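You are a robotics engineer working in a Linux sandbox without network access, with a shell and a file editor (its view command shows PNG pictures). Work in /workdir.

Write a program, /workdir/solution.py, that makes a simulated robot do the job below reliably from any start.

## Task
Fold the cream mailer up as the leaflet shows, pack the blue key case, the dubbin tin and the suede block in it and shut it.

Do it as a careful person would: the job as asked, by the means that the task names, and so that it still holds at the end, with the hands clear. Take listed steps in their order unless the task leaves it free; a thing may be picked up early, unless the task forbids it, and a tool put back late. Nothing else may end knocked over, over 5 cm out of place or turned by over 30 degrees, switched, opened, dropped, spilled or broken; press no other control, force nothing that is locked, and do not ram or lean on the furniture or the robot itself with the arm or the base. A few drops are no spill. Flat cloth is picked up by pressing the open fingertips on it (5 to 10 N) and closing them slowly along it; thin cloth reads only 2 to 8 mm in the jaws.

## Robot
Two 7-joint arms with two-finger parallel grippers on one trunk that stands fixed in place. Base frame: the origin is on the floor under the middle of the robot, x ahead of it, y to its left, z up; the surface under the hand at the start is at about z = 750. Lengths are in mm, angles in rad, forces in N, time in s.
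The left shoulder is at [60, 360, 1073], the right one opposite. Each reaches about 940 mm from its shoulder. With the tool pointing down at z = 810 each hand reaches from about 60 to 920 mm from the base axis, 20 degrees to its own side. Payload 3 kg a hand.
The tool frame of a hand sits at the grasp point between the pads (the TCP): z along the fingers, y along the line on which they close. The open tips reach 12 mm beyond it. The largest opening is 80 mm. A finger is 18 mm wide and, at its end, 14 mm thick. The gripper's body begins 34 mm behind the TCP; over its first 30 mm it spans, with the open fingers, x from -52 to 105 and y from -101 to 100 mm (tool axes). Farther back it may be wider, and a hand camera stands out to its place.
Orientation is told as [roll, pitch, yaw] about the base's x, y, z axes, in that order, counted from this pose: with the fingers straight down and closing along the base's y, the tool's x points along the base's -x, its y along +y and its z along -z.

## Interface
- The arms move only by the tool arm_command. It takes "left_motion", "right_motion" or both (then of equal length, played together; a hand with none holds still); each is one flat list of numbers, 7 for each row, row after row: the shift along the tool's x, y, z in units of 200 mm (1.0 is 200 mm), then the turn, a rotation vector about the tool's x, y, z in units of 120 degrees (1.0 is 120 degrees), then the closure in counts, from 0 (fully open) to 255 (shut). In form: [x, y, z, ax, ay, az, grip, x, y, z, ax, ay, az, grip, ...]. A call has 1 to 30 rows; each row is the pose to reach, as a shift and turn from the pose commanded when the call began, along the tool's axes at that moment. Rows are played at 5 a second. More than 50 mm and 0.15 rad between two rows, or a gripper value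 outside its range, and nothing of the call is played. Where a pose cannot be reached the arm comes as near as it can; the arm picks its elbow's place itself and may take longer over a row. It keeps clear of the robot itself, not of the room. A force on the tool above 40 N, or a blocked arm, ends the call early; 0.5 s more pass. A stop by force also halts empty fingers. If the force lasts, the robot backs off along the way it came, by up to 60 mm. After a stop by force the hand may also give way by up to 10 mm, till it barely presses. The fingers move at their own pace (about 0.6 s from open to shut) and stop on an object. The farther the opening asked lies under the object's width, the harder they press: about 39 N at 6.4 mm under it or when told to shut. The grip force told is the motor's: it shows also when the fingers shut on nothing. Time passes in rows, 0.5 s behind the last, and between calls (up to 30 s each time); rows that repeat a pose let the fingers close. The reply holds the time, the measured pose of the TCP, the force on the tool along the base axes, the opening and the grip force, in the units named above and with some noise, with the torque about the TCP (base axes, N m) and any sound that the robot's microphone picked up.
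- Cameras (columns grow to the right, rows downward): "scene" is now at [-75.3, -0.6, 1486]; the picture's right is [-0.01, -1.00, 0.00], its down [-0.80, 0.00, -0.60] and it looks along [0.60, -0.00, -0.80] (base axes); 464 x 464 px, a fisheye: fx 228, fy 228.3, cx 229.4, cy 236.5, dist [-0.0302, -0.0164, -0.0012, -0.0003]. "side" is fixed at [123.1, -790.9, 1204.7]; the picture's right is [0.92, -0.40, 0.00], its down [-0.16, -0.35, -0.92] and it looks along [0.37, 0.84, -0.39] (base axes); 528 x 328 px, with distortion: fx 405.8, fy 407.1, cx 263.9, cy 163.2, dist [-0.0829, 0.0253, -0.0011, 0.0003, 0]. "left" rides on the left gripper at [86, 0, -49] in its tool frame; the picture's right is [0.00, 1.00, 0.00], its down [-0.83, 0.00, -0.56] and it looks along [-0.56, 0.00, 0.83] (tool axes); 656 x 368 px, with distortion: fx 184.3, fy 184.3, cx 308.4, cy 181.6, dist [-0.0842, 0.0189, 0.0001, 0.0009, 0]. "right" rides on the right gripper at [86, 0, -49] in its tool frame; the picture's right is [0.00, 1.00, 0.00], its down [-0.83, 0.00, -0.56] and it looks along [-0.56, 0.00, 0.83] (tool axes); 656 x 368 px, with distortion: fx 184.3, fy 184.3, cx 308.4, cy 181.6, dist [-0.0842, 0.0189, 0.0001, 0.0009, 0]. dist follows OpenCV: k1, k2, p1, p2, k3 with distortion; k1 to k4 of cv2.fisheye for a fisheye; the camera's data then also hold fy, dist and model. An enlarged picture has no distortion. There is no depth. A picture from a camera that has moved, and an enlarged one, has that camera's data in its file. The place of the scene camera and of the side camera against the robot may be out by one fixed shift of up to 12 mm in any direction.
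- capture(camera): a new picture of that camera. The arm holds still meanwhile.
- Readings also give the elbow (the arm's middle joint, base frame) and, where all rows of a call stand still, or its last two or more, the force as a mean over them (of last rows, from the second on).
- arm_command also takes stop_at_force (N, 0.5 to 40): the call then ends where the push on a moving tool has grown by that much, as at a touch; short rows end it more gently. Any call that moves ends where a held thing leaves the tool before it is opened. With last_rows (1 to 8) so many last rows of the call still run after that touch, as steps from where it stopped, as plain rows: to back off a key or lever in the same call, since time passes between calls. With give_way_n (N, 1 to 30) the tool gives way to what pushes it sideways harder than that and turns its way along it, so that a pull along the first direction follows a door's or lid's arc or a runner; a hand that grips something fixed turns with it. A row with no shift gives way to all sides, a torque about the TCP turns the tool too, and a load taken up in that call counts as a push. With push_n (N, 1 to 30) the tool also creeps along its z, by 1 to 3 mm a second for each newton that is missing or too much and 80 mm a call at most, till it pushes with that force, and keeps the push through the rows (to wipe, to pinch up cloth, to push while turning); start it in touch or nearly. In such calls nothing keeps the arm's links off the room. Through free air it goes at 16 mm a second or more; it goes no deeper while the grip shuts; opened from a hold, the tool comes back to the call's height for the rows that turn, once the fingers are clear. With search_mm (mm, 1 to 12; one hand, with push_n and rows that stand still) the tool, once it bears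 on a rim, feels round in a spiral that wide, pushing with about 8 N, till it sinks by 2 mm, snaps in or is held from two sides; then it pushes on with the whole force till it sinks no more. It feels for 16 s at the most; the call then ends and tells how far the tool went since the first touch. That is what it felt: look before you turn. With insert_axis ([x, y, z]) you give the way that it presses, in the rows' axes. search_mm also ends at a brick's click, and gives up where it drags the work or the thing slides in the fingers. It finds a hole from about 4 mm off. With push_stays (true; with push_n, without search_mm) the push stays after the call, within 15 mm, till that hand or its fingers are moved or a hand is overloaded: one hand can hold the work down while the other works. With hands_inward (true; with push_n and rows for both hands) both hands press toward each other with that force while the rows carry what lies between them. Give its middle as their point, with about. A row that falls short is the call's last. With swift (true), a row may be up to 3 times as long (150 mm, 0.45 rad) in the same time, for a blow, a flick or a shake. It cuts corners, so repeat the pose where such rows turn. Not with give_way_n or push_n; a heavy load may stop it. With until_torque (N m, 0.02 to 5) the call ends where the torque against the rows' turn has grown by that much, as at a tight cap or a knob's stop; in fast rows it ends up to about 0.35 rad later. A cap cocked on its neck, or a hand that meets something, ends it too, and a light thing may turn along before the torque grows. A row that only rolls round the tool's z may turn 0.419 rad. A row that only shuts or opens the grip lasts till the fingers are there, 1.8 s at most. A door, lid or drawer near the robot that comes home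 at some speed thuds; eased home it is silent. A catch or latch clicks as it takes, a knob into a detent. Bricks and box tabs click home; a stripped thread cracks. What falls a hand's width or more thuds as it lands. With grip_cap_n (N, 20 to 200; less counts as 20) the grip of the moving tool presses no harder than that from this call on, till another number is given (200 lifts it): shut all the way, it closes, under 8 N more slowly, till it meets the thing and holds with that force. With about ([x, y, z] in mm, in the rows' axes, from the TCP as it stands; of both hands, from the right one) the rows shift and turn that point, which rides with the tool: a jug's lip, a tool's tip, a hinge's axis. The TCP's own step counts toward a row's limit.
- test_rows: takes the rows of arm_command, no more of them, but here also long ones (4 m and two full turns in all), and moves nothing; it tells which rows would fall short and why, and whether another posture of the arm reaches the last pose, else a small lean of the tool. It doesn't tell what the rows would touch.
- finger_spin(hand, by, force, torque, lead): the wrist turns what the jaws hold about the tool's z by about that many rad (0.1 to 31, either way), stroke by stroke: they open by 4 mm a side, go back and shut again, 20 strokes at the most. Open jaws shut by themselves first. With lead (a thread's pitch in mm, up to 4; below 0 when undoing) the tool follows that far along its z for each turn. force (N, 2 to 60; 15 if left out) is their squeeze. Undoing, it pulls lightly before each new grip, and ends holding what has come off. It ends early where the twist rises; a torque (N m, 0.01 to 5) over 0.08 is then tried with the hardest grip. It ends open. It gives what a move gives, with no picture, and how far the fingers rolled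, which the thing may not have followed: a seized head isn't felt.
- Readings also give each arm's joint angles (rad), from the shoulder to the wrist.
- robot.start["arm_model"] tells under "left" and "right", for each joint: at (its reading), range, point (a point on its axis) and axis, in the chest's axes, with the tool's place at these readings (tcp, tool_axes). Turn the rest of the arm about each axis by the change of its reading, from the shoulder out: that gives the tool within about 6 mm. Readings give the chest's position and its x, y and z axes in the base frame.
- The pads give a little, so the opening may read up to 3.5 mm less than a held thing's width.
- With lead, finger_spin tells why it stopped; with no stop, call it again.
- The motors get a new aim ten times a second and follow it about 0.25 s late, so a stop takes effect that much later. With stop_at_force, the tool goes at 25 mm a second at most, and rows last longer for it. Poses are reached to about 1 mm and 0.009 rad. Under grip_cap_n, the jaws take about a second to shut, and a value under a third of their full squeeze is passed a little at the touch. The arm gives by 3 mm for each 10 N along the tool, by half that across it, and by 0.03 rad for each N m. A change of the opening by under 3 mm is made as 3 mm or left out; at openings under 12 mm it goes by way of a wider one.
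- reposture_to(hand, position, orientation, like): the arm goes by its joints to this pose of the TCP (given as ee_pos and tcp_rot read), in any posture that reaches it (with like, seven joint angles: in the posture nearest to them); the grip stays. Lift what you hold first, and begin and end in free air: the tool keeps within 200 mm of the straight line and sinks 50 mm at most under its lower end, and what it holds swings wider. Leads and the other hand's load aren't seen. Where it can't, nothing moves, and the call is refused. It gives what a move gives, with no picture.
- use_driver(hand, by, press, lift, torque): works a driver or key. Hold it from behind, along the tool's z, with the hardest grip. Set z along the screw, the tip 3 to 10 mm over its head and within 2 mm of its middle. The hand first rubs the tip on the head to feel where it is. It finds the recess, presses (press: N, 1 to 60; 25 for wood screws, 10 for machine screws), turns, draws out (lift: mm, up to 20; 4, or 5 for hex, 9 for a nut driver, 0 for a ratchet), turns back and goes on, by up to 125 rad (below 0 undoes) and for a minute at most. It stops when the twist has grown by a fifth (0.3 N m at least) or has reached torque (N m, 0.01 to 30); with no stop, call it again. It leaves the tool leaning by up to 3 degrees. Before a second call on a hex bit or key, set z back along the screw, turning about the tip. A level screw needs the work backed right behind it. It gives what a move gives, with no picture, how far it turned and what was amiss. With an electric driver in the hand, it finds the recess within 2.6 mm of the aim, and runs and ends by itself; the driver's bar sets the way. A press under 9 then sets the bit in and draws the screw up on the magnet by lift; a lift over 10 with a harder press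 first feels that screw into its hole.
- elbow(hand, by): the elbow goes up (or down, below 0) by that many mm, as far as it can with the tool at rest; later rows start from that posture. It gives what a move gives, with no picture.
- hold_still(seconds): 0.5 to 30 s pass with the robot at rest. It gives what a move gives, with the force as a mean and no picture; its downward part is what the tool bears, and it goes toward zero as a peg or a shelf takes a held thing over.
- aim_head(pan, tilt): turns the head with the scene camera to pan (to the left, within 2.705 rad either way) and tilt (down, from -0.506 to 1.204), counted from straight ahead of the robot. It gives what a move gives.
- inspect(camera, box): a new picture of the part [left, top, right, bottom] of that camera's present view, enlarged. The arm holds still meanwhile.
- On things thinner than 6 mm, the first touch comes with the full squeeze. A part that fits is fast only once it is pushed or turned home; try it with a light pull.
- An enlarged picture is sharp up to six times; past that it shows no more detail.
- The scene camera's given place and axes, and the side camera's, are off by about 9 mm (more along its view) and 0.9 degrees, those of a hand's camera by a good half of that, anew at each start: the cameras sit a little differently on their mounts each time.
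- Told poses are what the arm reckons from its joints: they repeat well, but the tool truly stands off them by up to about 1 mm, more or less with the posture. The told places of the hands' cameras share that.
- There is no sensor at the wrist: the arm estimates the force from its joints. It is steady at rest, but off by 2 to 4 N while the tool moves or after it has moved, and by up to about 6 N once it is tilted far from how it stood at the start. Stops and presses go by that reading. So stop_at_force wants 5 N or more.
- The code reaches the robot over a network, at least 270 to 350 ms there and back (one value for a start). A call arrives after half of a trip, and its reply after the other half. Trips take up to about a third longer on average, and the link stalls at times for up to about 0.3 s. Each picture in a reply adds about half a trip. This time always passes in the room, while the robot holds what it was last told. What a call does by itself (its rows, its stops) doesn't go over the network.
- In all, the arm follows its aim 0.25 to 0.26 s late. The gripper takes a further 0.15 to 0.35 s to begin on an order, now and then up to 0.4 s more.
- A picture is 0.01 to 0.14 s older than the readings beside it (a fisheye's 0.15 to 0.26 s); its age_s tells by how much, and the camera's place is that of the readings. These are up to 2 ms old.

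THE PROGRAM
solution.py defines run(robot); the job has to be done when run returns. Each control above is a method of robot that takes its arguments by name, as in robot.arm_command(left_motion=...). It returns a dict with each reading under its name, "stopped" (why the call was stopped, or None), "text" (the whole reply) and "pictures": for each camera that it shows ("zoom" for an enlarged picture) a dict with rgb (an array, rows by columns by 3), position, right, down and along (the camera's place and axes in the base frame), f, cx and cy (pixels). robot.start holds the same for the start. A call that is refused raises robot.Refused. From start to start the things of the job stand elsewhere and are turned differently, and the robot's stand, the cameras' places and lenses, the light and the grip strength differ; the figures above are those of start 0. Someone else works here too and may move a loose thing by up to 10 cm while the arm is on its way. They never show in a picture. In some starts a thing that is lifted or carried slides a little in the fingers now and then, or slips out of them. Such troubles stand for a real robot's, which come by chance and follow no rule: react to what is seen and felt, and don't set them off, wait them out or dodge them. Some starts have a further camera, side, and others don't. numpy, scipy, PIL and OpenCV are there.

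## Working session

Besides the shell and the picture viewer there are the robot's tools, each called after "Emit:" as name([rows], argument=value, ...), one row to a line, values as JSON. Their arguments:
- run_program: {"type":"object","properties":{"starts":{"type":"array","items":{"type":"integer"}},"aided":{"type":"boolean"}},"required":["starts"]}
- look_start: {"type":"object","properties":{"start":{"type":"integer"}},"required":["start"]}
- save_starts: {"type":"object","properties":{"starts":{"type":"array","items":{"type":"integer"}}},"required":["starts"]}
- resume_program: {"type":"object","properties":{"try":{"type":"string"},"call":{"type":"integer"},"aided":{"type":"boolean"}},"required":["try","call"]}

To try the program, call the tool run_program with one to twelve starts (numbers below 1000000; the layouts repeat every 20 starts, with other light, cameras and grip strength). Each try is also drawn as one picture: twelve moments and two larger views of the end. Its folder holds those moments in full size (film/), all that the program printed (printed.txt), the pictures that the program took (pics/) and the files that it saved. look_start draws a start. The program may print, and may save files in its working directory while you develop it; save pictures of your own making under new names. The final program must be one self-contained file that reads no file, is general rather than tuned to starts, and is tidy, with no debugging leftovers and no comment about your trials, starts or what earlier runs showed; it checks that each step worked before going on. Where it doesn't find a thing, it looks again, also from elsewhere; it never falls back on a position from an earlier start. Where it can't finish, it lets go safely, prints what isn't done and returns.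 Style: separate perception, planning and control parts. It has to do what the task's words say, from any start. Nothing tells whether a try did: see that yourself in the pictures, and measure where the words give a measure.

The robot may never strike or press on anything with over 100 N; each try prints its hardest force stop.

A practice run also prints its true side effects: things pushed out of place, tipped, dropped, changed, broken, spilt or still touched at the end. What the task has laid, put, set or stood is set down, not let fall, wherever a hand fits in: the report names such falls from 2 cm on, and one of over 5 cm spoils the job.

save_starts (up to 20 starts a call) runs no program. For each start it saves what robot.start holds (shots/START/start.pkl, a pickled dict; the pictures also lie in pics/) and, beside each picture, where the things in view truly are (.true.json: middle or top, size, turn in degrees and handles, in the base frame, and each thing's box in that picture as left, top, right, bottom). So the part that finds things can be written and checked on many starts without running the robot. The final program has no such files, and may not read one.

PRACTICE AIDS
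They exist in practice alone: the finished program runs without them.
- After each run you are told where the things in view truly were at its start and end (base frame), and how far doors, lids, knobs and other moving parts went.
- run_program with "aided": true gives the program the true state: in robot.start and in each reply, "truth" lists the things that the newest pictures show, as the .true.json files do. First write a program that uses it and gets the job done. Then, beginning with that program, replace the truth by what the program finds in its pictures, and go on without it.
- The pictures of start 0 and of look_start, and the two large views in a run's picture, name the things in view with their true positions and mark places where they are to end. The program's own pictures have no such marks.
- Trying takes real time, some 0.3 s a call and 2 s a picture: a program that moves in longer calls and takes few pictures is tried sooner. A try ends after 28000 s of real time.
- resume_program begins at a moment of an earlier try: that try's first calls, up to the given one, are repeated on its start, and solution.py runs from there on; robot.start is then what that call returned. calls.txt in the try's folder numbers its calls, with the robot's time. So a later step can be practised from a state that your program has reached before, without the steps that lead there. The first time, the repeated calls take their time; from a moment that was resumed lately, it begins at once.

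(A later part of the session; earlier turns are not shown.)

```bash
cd /workdir && wc src/*.py && cat build.py | head -80
```

```text
   338   1715  13642 src/a_geometry.py
   465   2966  24511 src/b_perception.py
   603   4000  27704 src/c_planning.py
   809   3157  35180 src/d_control.py
  2215  11838 101037 total
# usage: build.py final | dev [cheat] [nosave] [from=RUN:STEP] [last=N] [extra=file]
import sys,glob,pickle,base64
a=sys.argv[1:]; o=dict(x.split('=') for x in a if '=' in x)
s=''.join(open(f).read() for f in sorted(glob.glob('/workdir/src/*.py')))
if a[0]=='dev':
    call,st,first=0,'',0
    if 'from' in o:
        r,first=o['from'].split(':'); d=glob.glob('/workdir/runs/%s'%(r if '_' in r else r+'_*'))[0]
        call,st=pickle.load(open(glob.glob(d+'/**/state%s.pkl'%first,recursive=True)[0],'rb')); st=base64.b64encode(pickle.dumps(st)).decode(); print('resume',d.split('/')[-1],'call',call)
    s+='\nCHEAT,SAVE,CALL0,FIRST,LAST,STATE=%r,%r,%d,%d,%s,%r\n'%('cheat' in a,'nosave' not in a,call,int(first),o.get('last'),st)+open('/workdir/dev/aid.py').read()
    if 'extra' in o: s+=open(o['extra']).read()
compile(s,'solution.py','exec'); open('/workdir/solution.py','w').write(s); print(len(s.split('\n')),'lines')
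```

```bash
cd /workdir && cat src/d_control.py
```

```text
# =================================================================================================
# Control
# =================================================================================================

MAX_ROWS = 30


class Failed(Exception):
    """A step did not work and could not be put right."""


class Blocked(Exception):
    """A motion ended early."""


class Overloaded(Blocked):
    """The robot stopped a motion because of the force on a hand."""


class OutOfReach(Blocked):
    """The arm could not follow a motion."""


class Arms:
    """Turns aims into rows for the robot and keeps its latest readings."""

    def __init__(self, robot):
        self.robot, self.reading = robot, robot.start
        self.told = {hand: self.at(hand) for hand in HANDS}
        self.leaflet = None
        self.models = {hand: Arm(robot.start['arm_model'][hand], robot.start['chest position'])
                       for hand in HANDS}
        self.postures = {hand: standby_postures(hand, self.models[hand], self.posture(hand))
                         for hand in HANDS}

    def posture(self, hand):
        return self.reading[f'{hand}_joint angles']

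    def at(self, hand):
        rotation = Rotation.from_euler('xyz', self.reading[f'{hand}_tcp_rot']).as_matrix()
        return Aim(np.array(self.reading[f'{hand}_ee_pos']), rotation @ tool(180),
                   self.reading[f'{hand}_grip_width'])

    def settle(self, hand):
        self.told[hand] = jaws(self.at(hand), self.told[hand].width)

    def rows(self, hand, steps):
        tcp, axes, _ = self.told[hand]
        return [float(number) for step in steps for number in (
            *((step.tcp - tcp) @ axes / 200),
            *(Rotation.from_matrix(axes.T @ step.axes).as_rotvec(degrees=True) / 120),
            np.clip(255 * (1 - step.width / 80), 0, 255))]

    def send(self, steps, options):
        """Make one call. Return the number of rows that were played, and why it ended early."""
        self.reading = self.robot.arm_command(
            **{f'{hand}_motion': self.rows(hand, own) for hand, own in steps.items()}, **options)
        self.told.update({hand: own[-1] for hand, own in steps.items()})
        stopped = self.reading['stopped']
        if stopped or 'out of reach' in self.reading['text']:
            for hand in steps:
                self.settle(hand)
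            if not stopped:
                raise OutOfReach('a pose was out of reach')
            self.press_again(*(hand for hand in HANDS if hand not in steps))
        row = re.search(r'row (\d+)', stopped or '')
        return int(row[1]) if row else MAX_ROWS, stopped

    def press_again(self, *hands):
        """A stop leaves both arms slack; a hand that was holding the work takes up its aim again."""
        for hand in hands:
            wanted = self.told[hand]
            self.settle(hand)
            if np.linalg.norm(wanted.tcp - self.told[hand].tcp) > 2:
                steps = between(self.told[hand], wanted, 3, 2)
                self.send({hand: steps[:MAX_ROWS - 1] + [wanted]}, {})

    def play(self, strokes, speed=200, carrying=False, jolts=0, **options):
        """Play a stroke on one hand or on both.

        Card that slips from the jaws does not end it, nor do up to `jolts` stops by force.
        """
        while any(strokes.values()):
            steps = {hand: through([self.told[hand], *aims], speed / 5, 8)
                     for hand, aims in strokes.items()}
            count = max(map(len, steps.values()))
            steps = {hand: own + own[-1:] * (count - len(own)) for hand, own in steps.items()}
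            done, stopped = self.send({hand: own[:MAX_ROWS] for hand, own in steps.items()}, options)
            if stopped and 'held thing' not in stopped:
                done, jolts = done - 1, jolts - 1
            if stopped and (carrying or jolts < 0):
                raise Overloaded(stopped) if 'force' in stopped else Blocked(stopped)
            strokes = {hand: own[done:] for hand, own in steps.items()}

    def travel(self, goals):
        """Move through free air."""
        self.play({hand: route(hand, self.told[hand], goal, self.leaflet)
                   for hand, goal in goals.items()})
        for hand in goals:
            self.settle(hand)

    def reposture(self, hand, posture):
        """Go to the standby joint by joint."""
        tcp, axes, _ = standby(hand)
        try:
            self.reading = self.robot.reposture_to(
                hand=hand, position=tcp.tolist(), like=posture.tolist(),
                orientation=Rotation.from_matrix(axes @ tool(180)).as_euler('xyz').tolist())
        except self.robot.Refused as refusal:
            raise OutOfReach(refusal) from refusal
        self.settle(hand)

    def stand_by(self, *hands):
        away = [hand for hand in hands
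                if len(between(self.told[hand], standby(hand), 5, 2)) > 1]
        try:
            self.travel({hand: standby(hand) for hand in away})
        except OutOfReach:
            for hand in away:
                self.reposture(hand, self.postures[hand][0])

    def reaches(self, hand, aims):
        """Ask the robot whether it would get through some aims from its present posture."""
        way = route(hand, self.told[hand], aims[0]) + through(aims, 39, 7.9)
        picks = np.linspace(0, len(way) - 1, min(len(way), MAX_ROWS)).round().astype(int)
        try:
            reply = self.robot.test_rows(**{f'{hand}_motion': self.rows(hand, [way[i] for i in picks])})
        except self.robot.Refused:
            return True
        return 'fall short' not in reply['text']

    def prepare(self, hand, aims, keep_off=()):
        """At the standby, take a posture that will do for all of some aims."""
        self.stand_by(hand)
        other_arm = self.models[OTHER[hand]].spine(np.array([self.posture(OTHER[hand])]))[0]
        ranked = ranked_postures(hand, self.models[hand],
                                 np.vstack([self.posture(hand), self.postures[hand]]), aims,
                                 np.array([*other_arm, *keep_off]))
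        for posture in ranked[:4] + ranked[:1]:
            if np.abs(posture - self.posture(hand)).max() > 0.02:
                self.reposture(hand, posture)
            if self.reaches(hand, aims):
                return

    def set_out(self, hand, aims):
        self.prepare(hand, aims)
        self.travel({hand: aims[0]})


class Hand:
    """One hand, playing strokes on the mailer."""

    def __init__(self, name, job):
        self.name, self.job, self.arms = name, job, job.arms
        self.flipped = False

    def own(self, target):
        target = flipped(target) if self.flipped else target
        return mirrored(target) if self.name == 'left' else target

    def in_world(self, stroke):
        return {self.name: [placed(self.job.mailer, self.own(target)) for target in stroke]}

    def play(self, stroke, speed=200, **options):
        self.arms.play(self.in_world(stroke), speed, **options)

    def travel(self, target):
        self.arms.travel({self.name: placed(self.job.mailer, self.own(target))})

    def prepare(self, *strokes):
        self.arms.prepare(self.name, self.in_world(sum(strokes, []))[self.name])

    def set_out(self, *strokes):
        """Go to where the first stroke begins, in a posture that will do for all of them."""
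        self.prepare(*strokes)
        self.travel(strokes[0][0])

    def press(self, steps, force, speed=200):
        """Go on step by step until the hand pushes down with this force."""
        for step in steps:
            if self.push > force:
                break
            try:
                self.play([step, step], speed)
            except Overloaded:
                break

    def back_off(self):
        """Let go and draw back, whatever the hand was doing."""
        here = self.arms.at(self.name)
        opened = jaws(here, min(80, here.width + 25))
        drawn = drawn_back(moved(opened, 6 * Z), 70)
        for stroke in ([moved(opened, 6 * Z)] * 3, [drawn, moved(drawn, 70 * Z)]):
            with suppress(Blocked):
                self.arms.play({self.name: stroke}, 120, grip_cap_n=200)
        self.arms.settle(self.name)

    @property
    def held(self):
        return self.own(unplaced(self.job.mailer, self.arms.told[self.name]))

    @property
    def measured(self):
        return self.own(unplaced(self.job.mailer, self.arms.at(self.name)))

    @property
    def width(self):
        return self.arms.at(self.name).width

    @property
    def height(self):
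        return tip_of(self.arms.at(self.name))[2] - TABLE_Z

    @property
    def grip(self):
        return self.arms.reading[f'{self.name}_finger_force']

    @property
    def force(self):
        force = self.arms.reading[f'{self.name}_contact_force'] @ self.job.mailer.axes
        return force * (SIDE[self.name], 1, 1)

    @property
    def push(self):
        return self.force[2]


class Eyes:
    """Takes the pictures and keeps the corrections of the cameras' mounts."""

    def __init__(self, robot, arms):
        self.robot, self.arms = robot, arms
        self.wholes = {hand: (View(hand, robot.start['pictures'][hand]), arms.at(hand))
                       for hand in HANDS}
        self.reset()

    def reset(self):
        self.mounts = {camera: np.zeros(6) for camera in ('scene', *HANDS)}

    def view(self, camera, picture):
        return View(camera, picture, self.mounts[camera], [self.arms.at(hand) for hand in HANDS])

    def overview(self):
        self.robot.aim_head(pan=0.0, tilt=0.93)
        view = self.view('scene', self.robot.capture(camera='scene')['pictures']['scene'])
        self.wholes['scene'] = view, None
        return view

    def closeup(self, camera, points, margin=0):
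        """An enlarged picture of the part of a camera's view that holds some points."""
        whole, then = self.wholes[camera]
        points = np.vstack([points + (x, y, 0) for x, y in rectangle(-margin, margin, -margin, margin)])
        if camera == 'scene':
            self.robot.aim_head(pan=0.0, tilt=0.93)
        else:
            now = self.arms.at(camera)
            points = (points - now.tcp) @ now.axes @ then.axes.T + then.tcp
        pixels, size = whole.project(points), np.array([whole.width, whole.height])
        low = np.clip(pixels.min(0) - 8, 0, size - 60)
        high = np.clip(pixels.max(0) + 8, low + 60, size)
        reply = self.robot.inspect(camera=camera, box=[int(edge) for edge in (*low, *high)])
        return self.view(camera, reply['pictures']['zoom'])


class Job:
    """The steps of the task, each checked before the next begins."""

    def __init__(self, robot):
        self.arms = Arms(robot)
        self.eyes = Eyes(robot, self.arms)
        self.left, self.right = Hand('left', self), Hand('right', self)
        self.mailer = self.bench = self.near = self.far = None
        self.things, self.locked = {}, set()

    def steps(self):
        return [('look the table over', self.survey),
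                ('clear the work place', self.clear_place),
                ('stand the front wall up', self.stand_front),
                ('stand the back wall up', self.stand_back),
                ('turn the ears in', self.turn_ears),
                ('roll the right wall over', self.roll_first_wall),
                ('roll the left wall over', self.roll_second_wall),
                ('pack the things', self.pack),
                ('turn the left wing in', self.turn_left_wing),
                ('shut the lid', self.shut)]

    def let_go(self):
        for hand in (self.left, self.right):
            hand.back_off()
            hand.flipped = False

    def start_over(self):
        """With both hands out of the way, see anew how everything lies."""
        self.stand_by(self.left, self.right)
        if self.bench:
            self.look_anew()
            for name in self.things:
                self.things[name] = self.locate(name)

    # ----- looking -------------------------------------------------------------------------------

    def look(self, expected=None, cameras=('scene', *HANDS)):
        """Bring the mailer up to date; `expected` holds guesses for the folds just worked on."""
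        guess = self.mailer.folded(expected or {})
        for margin in (0, 40, 120, 120):
            outline = np.vstack(guess.outlines() + self.mailer.outlines())
            views = [self.eyes.closeup(camera, outline, margin) for camera in cameras]
            found = fit_mailer(guess, views, list(expected or {}))
            if share_shown(found, views) < 0.33:
                cameras = ('scene', *HANDS)
            elif np.linalg.norm(found.origin - guess.origin) > 20 + margin / 2:
                guess = found
            else:
                self.mailer = found
                return
        raise Failed('the mailer does not show')

    def look_anew(self):
        """Look with no fold taken for granted, but those inside a locked wall."""
        self.look({name: self.fold(name) for name in list(PANELS)[1:]
                   if 'wing' in name or name.split()[0] not in self.locked})

    def locate(self, name, camera='scene'):
        """Look for a thing where it was last seen, then all over the table with each camera."""
        def find(camera, near, reach):
            view = self.eyes.closeup(camera, np.array([near]), reach - 20)
            return (find_on_table(view, name, near, reach, self.mailer, self.bench)
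                    or camera == 'scene' and len(self.locked) == 2
                    and find_in_box(view, name, self.mailer))

        if name in self.things and (found := find(camera, self.things[name].origin, 150)):
            return found
        self.stand_by(self.left, self.right)
        for camera, middle in product(('scene', *HANDS), self.bench.patches()):
            if found := find(camera, middle, 250):
                return found
        raise Failed(f'the {name} does not show')

    def fold(self, name):
        return self.mailer.folds[name]

    def until(self, done, action, hands, tries, trouble):
        """Repeat an action until it has worked, drawing the hands back whenever it is blocked."""
        for _ in range(tries):
            if done():
                return
            try:
                action()
            except Blocked:
                for hand in hands:
                    hand.back_off()
                self.look_anew()
        if not done():
            raise Failed(trouble)

    def stand_by(self, *hands):
        self.arms.stand_by(*(hand.name for hand in hands))

    def survey(self):
        self.arms.stand_by(*HANDS)
        self.eyes.reset()
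        overview = self.eyes.overview()
        self.mailer, match = find_flat_blank(overview)
        if match < 0.4:
            raise Failed('the blank does not show')
        views = [self.eyes.closeup('scene', self.mailer.to_world(1.1 * FLAT_OUTLINE))]
        for azimuth in (180, 0):
< truncated lines 370-472 >
....grip) / stiffness
            width -= max(closing, 3.05) if closing > 1.5 else 0
            stroke = [pry.lifted(held, angle) for angle in leg]
            hand.play([jaws(step, width) for step in stroke + stroke[-1:]])
            if hand.grip < 2:
                break
            held = moved(held, min(pry.easing(hand.force)[2] + 1, 0) * Z)
        hand.play(pry.leave(jaws(hand.held, hand.width)), jolts=1, grip_cap_n=200)
        self.arms.settle(hand.name)

    def pry(self, hand, flap):
        """Lift the edge of a flap that lies flat, far enough to get a finger under it."""
        def lift():
            pry = Pry(flap, self.fold(flap))
            hand.set_out([pry.look()], pry.straddle(), [pry.lifted(pry.straddle()[-1], 34)])
            self.look(cameras=('scene', hand.name))
            self.lever(hand, Pry(flap, self.fold(flap)))
            self.look({flap: self.fold(flap) + 12}, ('scene', hand.name))

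        self.until(lambda: self.fold(flap) >= 20, lift, [hand], 12, f'the {flap} flap stays flat')

    def pinch(self, hand, stroke):
        hand.play(stroke, jolts=1, grip_cap_n=200)
        if not 0.8 < hand.width < 6:
            raise Blocked('the jaws missed the front wall')

    def slide(self, goal):
        """Draw the blank to a place by its standing front wall."""
        def there():
            return (np.hypot(self.mailer.x - goal.x, self.mailer.y - goal.y) < 12
                    and abs(wrap(self.mailer.yaw - goal.yaw)) < 5)

        def draw():
            leg = split_path(slide_path(self.mailer, goal, self.bench))[0]
            hand = self.front_hand(leg[-1].yaw)
            grip = hand.own(pinch_front(90, 35, 0, 30)[-1])
            self.arms.set_out(hand.name, [placed(self.mailer, hand.own(Pry('front').look())),
                                          *(placed(pose, grip) for pose in leg)])
            self.look(cameras=('scene', hand.name))
            self.pinch(hand, pinch_front(self.fold('front'), 35, 0, 30))
            grip = hand.own(hand.held)
            self.arms.play({hand.name: [placed(pose, moved(grip, 1.5 * Z))
                                        for pose in finely([self.mailer, *leg[1:]])]
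                            + [placed(leg[-1], grip)]})
            self.mailer = Mailer(leg[-1].x, leg[-1].y, leg[-1].yaw, self.mailer.folds)
            hand.play(unpinch(hand.held, 64))
            self.arms.settle(hand.name)
            self.look({'front': self.fold('front') + 2}, ('scene', hand.name))

        self.until(there, draw, [self.left, self.right], 4, 'the blank did not slide into place')
        self.left.flipped = self.right.flipped = False
        self.stand_by(self.left, self.right)
        self.look()

    def hold_flat(self, hand):
        stroke = hand.in_world(press_flat())[hand.name]
        self.arms.prepare(hand.name, stroke, over_floor(self.mailer))
        hand.travel(press_flat()[0])
        hand.play(press_flat())
        hand.play([moved(hand.held, np.clip((hand.push - 17) / 2.6, -4, 3) * Z)] * 2)

    def leave_flat(self, hand):
        hand.play(lift_off(hand.held))
        self.stand_by(hand)

    def stand_front(self):
        hand = self.front_hand(self.mailer.yaw)

        def hook():
            self.pry(hand, 'front')
            hand.set_out([Pry('front').look()], hook_front(20), bend_front(hook_front(20)[-1]))
            hand.play(hook_front(self.fold('front')), grip_cap_n=20)
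            hand.play([hand.held] * 2 + bend_front(hand.held), grip_cap_n=200)
            hand.travel(Pry('front').look())
            self.look({'front': 60}, ('scene', hand.name))

        self.until(lambda: self.fold('front') > 52, hook, [hand], 4, 'the front wall does not stand')
        hand.flipped = False

    def stand_back(self):
        def crease():
            way_in, push, steps, away = crease_front(self.fold('front'))
            self.right.set_out(way_in, push, steps, away)
            self.right.play(push, 80)
            self.right.press(steps, 12, 15)
            self.right.play(away, 100)
            self.stand_by(self.right)
            self.look({'front': 75}, ('scene', 'right'))

        def swing():
            self.pry(self.right, 'tuck')
            hook, push, steps, away = raise_back(self.fold('tuck'))
            self.right.set_out([Pry('tuck').look()], hook, push, steps, away)
            self.right.play(hook)
            self.right.play(push, 120)
            self.right.press(steps, 24, 12)
            self.right.play(away, 120)
            self.stand_by(self.right)
            self.look({'back': 75, 'lid': 0}, ('scene', 'right'))

        if self.fold('back') > 55:
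            return
        self.slide(self.near)
        self.hold_flat(self.left)
        self.until(lambda: self.fold('front') > 68, crease, [self.right], 2,
                   'the front wall springs back')
        self.until(lambda: self.fold('back') > 55, swing, [self.right], 3,
                   'the back wall does not stand')
        self.leave_flat(self.left)

    def turn_ears(self):
        self.slide(self.far)
        for worker, holder in ((self.right, self.left), (self.left, self.right)):
            self.hold_flat(holder)
            for wall in ('back', 'front'):
                ear = f'{worker.name} {wall} ear'

                def sweep():
                    way_in, turning, away = (fold_back_ear(self.fold('back')) if wall == 'back'
                                             else fold_front_ear())
                    worker.set_out(way_in, turning, away)
                    worker.play(way_in[1:])
                    worker.play(turning, 100)
                    worker.play(away)
                    self.stand_by(worker)
                    self.look({ear: 80, wall: 72}, ('scene', worker.name))

                self.until(lambda: self.fold(ear) > 65, sweep, [worker], 3, f'the {ear} springs back')
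            self.leave_flat(holder)

    # ----- the side walls ------------------------------------------------------------------------

    def hold_front(self, hand):
        stroke = pinch_front(self.fold('front'), 60, -30, 36)
        hand.set_out(stroke, tip_blank(stroke[-1], [12]))
        self.pinch(hand, stroke[1:])

    def leave_front(self, hand):
        hand.play(unpinch(hand.held, 56))
        self.stand_by(hand)

    def raise_flat_wall(self, worker, holder):
        """Tip the blank so that the worker gets under the side wall, and stand that up."""
        self.hold_front(holder)
        level = holder.held
        worker.set_out([ramp((235, 0, 110)), ramp((212, 0, 64))], raise_wall(), *roll_wall())
        self.arms.play({**holder.in_world(tip_blank(level, (4, 8, 12))),
                        **worker.in_world([ramp((235, 0, 66))])})
        worker.play([ramp((212, 0, 64))])
        self.arms.play({**holder.in_world(tip_blank(level, (9, 6, 3, 0))),
                        **worker.in_world([ramp((x, 0, 64)) for x in (210, 208, 205, 201)])})
        worker.play(raise_wall(), 120)

    def rolled(self, side):
        return (abs(self.fold(f'{side} outer') - 90) < 10
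                and abs(self.fold(f'{side} top') + self.fold(f'{side} inner') - 180) < 20)

    def lock(self, hand):
        """Lean on the rolled wall and shut the jaws, which sweeps its tabs into their slots."""
        for depth in (15.5, 13.5, 17, 15.5):
            hand.play([astride_wall(z, 15) for z in (26, 26, 26, 23, 21, 19, 17.5, depth)]
                      + [astride_wall(depth, 3)] * 5, jolts=1, grip_cap_n=200)
            if not 7 < hand.width < 11:
                return
            hand.play([astride_wall(z, 3) for z in (13, 11, 10, 10, 14, 17)]
                      + [astride_wall(17, 15)] * 3, jolts=1)
            self.arms.settle(hand.name)
            hand.play([astride_wall(z, 15) for z in (17, 15, 13, 11, 9, 9)], jolts=1)
            hand.press([astride_wall(z, 15) for z in (7, 5.5)], 26)
            if hand.height < 18.5:
                self.locked.add(hand.name)
                return

    def roll_and_lock(self, hand):
        """Take a side wall from wherever it is to where its tabs are home."""
        if self.rolled(hand.name):
            hand.set_out(clear_wall()[::-1])
            hand.play(clear_wall()[::-1])
        else:
            over, down, sweep = roll_wall()
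            hand.set_out([beside_wall()], raise_wall_again(45), over, down, sweep)
            hand.play(raise_wall_again(self.fold(f'{hand.name} outer')), 120)
            hand.play(over, 120, jolts=1)
            hand.play(down + sweep, jolts=3, grip_cap_n=200)
        self.lock(hand)
        hand.play([astride_wall(20, hand.held.width)] + clear_wall())
        self.stand_by(hand)

    def look_at_wall(self, side):
        self.look({f'{side} {part}': 90 for part in ('outer', 'top', 'inner', 'front ear', 'back ear')}
                  | {'front': 88, 'back': 88})

    def lift_wall(self, worker, holder):
        side = worker.name

        def lift():
            self.raise_flat_wall(worker, holder)
            worker.play(lower_wall(), 150)
            self.leave_front(holder)
            self.stand_by(worker)
            self.look({f'{side} outer': 43, f'{side} top': 1, f'{side} inner': 1,
                       'front': max(80, self.fold('front'))})

        self.until(lambda: self.fold(f'{side} outer') > 25, lift, [worker, holder], 4,
                   f'the {side} wall stays flat')

    def roll_first_wall(self):
        def roll():
            way_in, squeeze = square_walls()
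            self.left.set_out(to_level(), way_in, squeeze, leave_walls())
            self.left.play(to_level() + way_in)
            idle = self.left.push
            self.left.play(squeeze)
            self.left.press([moved(squeeze[-1], -depth * Z) for depth in (1, 2, 3)], idle + 9)
            self.roll_and_lock(self.right)
            self.left.play(leave_walls())
            self.stand_by(self.left)
            self.look_at_wall('right')

        self.look()
        self.lift_wall(self.right, self.left)
        self.until(lambda: 'right' in self.locked and self.rolled('right'), roll,
                   [self.right, self.left], 3, 'the right wall does not lock')

    def roll_second_wall(self):
        def roll():
            self.hold_front(self.right)
            self.roll_and_lock(self.left)
            self.leave_front(self.right)
            self.look_at_wall('left')

        self.lift_wall(self.left, self.right)
        self.until(lambda: 'left' in self.locked and self.rolled('left'), roll,
                   [self.left, self.right], 3, 'the left wall does not lock')

    # ----- packing and shutting ------------------------------------------------------------------

    def in_box(self, name):
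        x, y, _ = self.mailer.to_local(self.things[name].origin)
        return abs(x) < 80 and abs(y) < 50

    def put_in(self, name):
        hand = self.hand_for(self.things[name])
        gate = placed(self.mailer, gateway(SIDE[hand.name]))
        way = [placed(self.mailer, target) for target in into_box(*BERTHS[name])]
        grasp = self.grasp_for(name, to_pack=True).open
        self.arms.set_out(hand.name, [jaws(moved(gate, 40 * Z), 80), *route(hand.name, gate, grasp),
                                      *route(hand.name, grasp, gate), *way])
        grasp = jaws(self.pick_up(name, hand, to_pack=True).open, 0)
        lifted = moved(grasp, 40 * Z)
        across = route(hand.name, lifted, gate, self.arms.leaflet)
        self.arms.play({hand.name: [moved(grasp, 8 * Z), lifted, *across, *way, way[-1]]},
                       carrying=True)
        out = [jaws(target, hand.width + 6) for target in way[-1:] * 3 + way[-3::-1]]
        self.arms.play({hand.name: out + [jaws(moved(gate, 40 * Z), 80)]}, 150)
        self.things[name] = Frame(*tip_of(way[-1])[:2], self.mailer.yaw + 90)
        self.stand_by(hand)
        self.look()
        self.things[name] = self.locate(name)

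    def pack(self):
        for name in BERTHS:
            self.until(lambda: self.in_box(name), lambda: self.put_in(name), [self.left, self.right],
                       6, f'the {name} is not in the box')

    def clamp_wing(self, hand):
        """Fold a wing flat against the lid and keep both between the jaws."""
        way_in, folding = fold_wing(max(0, self.fold(f'{hand.name} wing') - 3))
        hand.set_out(beside_wing(), way_in, folding, leave_wing(folding[-1]), lean_on_wall(),
                     beside_wing()[::-1])
        hand.play(beside_wing() + way_in)
        hand.play(folding, 80)

    def turn_left_wing(self):
        def turn_wing():
            self.hold_front(self.right)
            self.clamp_wing(self.left)
            self.left.play([self.left.held] * 4)
            self.left.play(leave_wing(self.left.held) + beside_wing()[:1], 120)
            self.stand_by(self.left)
            self.leave_front(self.right)
            self.look({'left wing': 95})

        self.until(lambda: self.fold('left wing') > 89, turn_wing, [self.left, self.right], 3,
                   'the left wing springs back')

    def shut(self):
        left, right = self.left, self.right
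        self.hold_front(left)
        self.clamp_wing(right)
        self.leave_front(left)
        self.look({'right wing': 172}, ('scene', 'left'))
        way_in, folding = fold_tuck(self.fold('tuck'))
        lowering, pressing = lower_lid()
        left.set_out(over_tuck(), way_in, folding, lowering, pressing)
        left.play(over_tuck() + way_in)
        left.play(folding, 80)
        left.play(lowering[:1] * 3)
        right.play(leave_wing(right.held), 120)
        right.play(lean_on_wall()[:1])
        self.look({'right wing': 103, 'tuck': 110}, ('scene', 'right'))
        idle = right.push
        right.play(lean_on_wall())
        right.press([moved(right.held, -depth * Z) for depth in (1.5, 3, 4.5, 6)], idle + 12)
        left.play(lowering, 80)
        left.play(pressing, 60)
        left.play(lift_off(left.held))
        self.stand_by(left)
        right.play(lean_on_wall()[1::-1] + beside_wing()[:1])
        self.stand_by(right)
        self.look({'lid': 90, 'tuck': 90, 'left wing': 90, 'right wing': 90})
        if self.fold('lid') < 85:
            raise Failed('the lid stands open')


def attempt(job, step):
    """Do a step, taking it up again after trouble. Return the trouble that remains, if any."""
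    trouble = None
    for _ in range(3):
        try:
            if trouble:
                job.start_over()
            step()
            return None
        except (Failed, Blocked, job.arms.robot.Refused) as error:
            trouble = error
            job.let_go()
    return trouble


def run(robot):
    job = Job(robot)
    steps = job.steps()
    for number, (_, step) in enumerate(steps):
        if trouble := attempt(job, step):
            print(f'Stopped: {trouble}. Not done: {", ".join(name for name, _ in steps[number:])}.')
            return
    print('The mailer is folded, packed and shut.')
```

```bash
cd /workdir && sed -n 368,475p src/d_control.py
```

```text
        views = [self.eyes.closeup('scene', self.mailer.to_world(1.1 * FLAT_OUTLINE))]
        for azimuth in (180, 0):
            self.arms.travel({hand: over_blank(hand, self.mailer, azimuth) for hand in HANDS})
            views += [self.eyes.closeup(hand, self.mailer.to_world(1.1 * FLAT_OUTLINE))
                      for hand in HANDS]
        self.mailer = calibrate(self.mailer, views)
        if share_shown(self.mailer, views) < 0.5:
            raise Failed('the cameras disagree about the blank')
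        self.arms.stand_by(*HANDS)
        self.bench = find_bench(overview, self.mailer)
        self.arms.leaflet = self.bench.leaflet_points()
        self.near, self.far = work_places(self.bench)
        for name in THING_SIZE:
            self.things[name] = self.locate(name)

    # ----- moving the things ---------------------------------------------------------------------

    def hand_for(self, place):
        return self.left if place.y > self.far.y else self.right

    def obstacles(self, name):
        others = [thing_points(other, thing) for other, thing in self.things.items() if other != name]
        return np.vstack([card_points(self.mailer), self.arms.leaflet, *others])

    def grasp_for(self, name, to_pack):
        thing = self.things[name]
        return choose_grasp(self.hand_for(thing).name, name, thing, self.obstacles(name), to_pack)

    def pick_up(self, name, hand, to_pack):
        """Look at a thing from just above it and take it between the jaws."""
        for _ in range(4):
            before = self.things[name]
            self.arms.travel({hand.name: drawn_back(self.grasp_for(name, to_pack).open, 100)})
            self.things[name] = self.locate(name, hand.name)
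            if self.hand_for(self.things[name]) is not hand:
                raise Blocked(f'the {name} lies on the other side')
            if np.linalg.norm(self.things[name].origin - before.origin) < 20:
                break
        grasp = self.grasp_for(name, to_pack)
        self.arms.travel({hand.name: drawn_back(grasp.open, 60)})
        self.arms.play({hand.name: [drawn_back(grasp.open, 22)] * 2})
        self.arms.play({hand.name: [grasp.open] + [jaws(grasp.open, 0)] * 4}, 50, grip_cap_n=200)
        if abs(hand.width - grasp.span + 1.5) > 5:
            raise Blocked(f'the jaws missed the {name}')
        return grasp

    def park(self, name, swept):
        def place_for(grasp):
            others = [thing for other, thing in self.things.items() if other != name]
            return parking_aim(hand.name, name, grasp, swept, self.far, self.bench, others)

        hand = self.hand_for(self.things[name])
        self.work_alone(hand)
        grasp = self.grasp_for(name, to_pack=False)
        self.arms.prepare(hand.name, route(hand.name, grasp.open, place_for(grasp)))
        grasp = self.pick_up(name, hand, to_pack=False)
        held, goal = jaws(grasp.open, 0), place_for(grasp)
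        across = route(hand.name, moved(held, 32 * Z), moved(goal, 32 * Z), self.arms.leaflet)
        self.arms.play({hand.name: [moved(held, 8 * Z), moved(held, 32 * Z), *across,
                                    moved(goal, 8 * Z), goal]}, carrying=True)
        self.things[name] = Frame(*tip_of(goal)[:2], 0.0)
        opened = jaws(goal, grasp.open.width)
        self.arms.play({hand.name: [opened] * 3 + [drawn_back(opened, 100)]})
        self.arms.settle(hand.name)
        self.things[name] = self.locate(name, hand.name)

    def clear_place(self):
        """Move the things that lie where the blank or the hands will go, or are hard to take."""
        poses = slide_path(self.mailer, self.near, self.bench) + [self.mailer, self.far]
        swept = np.vstack([card_points(Mailer(pose.x, pose.y, pose.yaw))[::3] for pose in poses])

        def out_of_the_way(name):
            xy = self.things[name].origin[None, :2]
            return (parking_room(name, xy, swept, self.far, self.bench, [])[0] > 0
                    and self.grasp_for(name, to_pack=True).merit > 5)

        for name in THING_SIZE:
            self.until(lambda: out_of_the_way(name), lambda: self.park(name, swept),
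                       [self.hand_for(self.things[name])], 4, f'the {name} is in the way')

    # ----- the front and back walls --------------------------------------------------------------

    def work_alone(self, hand):
        self.arms.stand_by(OTHER[hand.name])

    def front_hand(self, goal_yaw):
        name, turned = front_grip(self.mailer, goal_yaw)
        hand = getattr(self, name)
        self.work_alone(hand)
        hand.flipped = turned
        return hand

    def lever(self, hand, pry):
        hand.play(pry.straddle(), grip_cap_n=200)
        for _ in range(5):
            rock, shift = pry.levelling(hand.measured), pry.easing(hand.force)
            if not rock and np.abs(shift / (0.5, 0.5, 0.9)).max() < 1:
                break
            hand.play([moved(pry.rocked(hand.held, rock), shift)] * 2)
        held = jaws(hand.held, hand.width)
        width = held.width - 4
        hand.play([jaws(moved(held, -0.05 * row * Z), width) for row in range(1, 5)], grip_cap_n=20)
        stiffness = np.clip(hand.grip / max(hand.width - width, 1), 1.5, 4)
        for leg in pry.tilts():
            closing = (pry.SQUEEZE - hand.grip) / stiffness
            width -= max(closing, 3.05) if closing > 1.5 else 0
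            stroke = [pry.lifted(held, angle) for angle in leg]
            hand.play([jaws(step, width) for step in stroke + stroke[-1:]])
```

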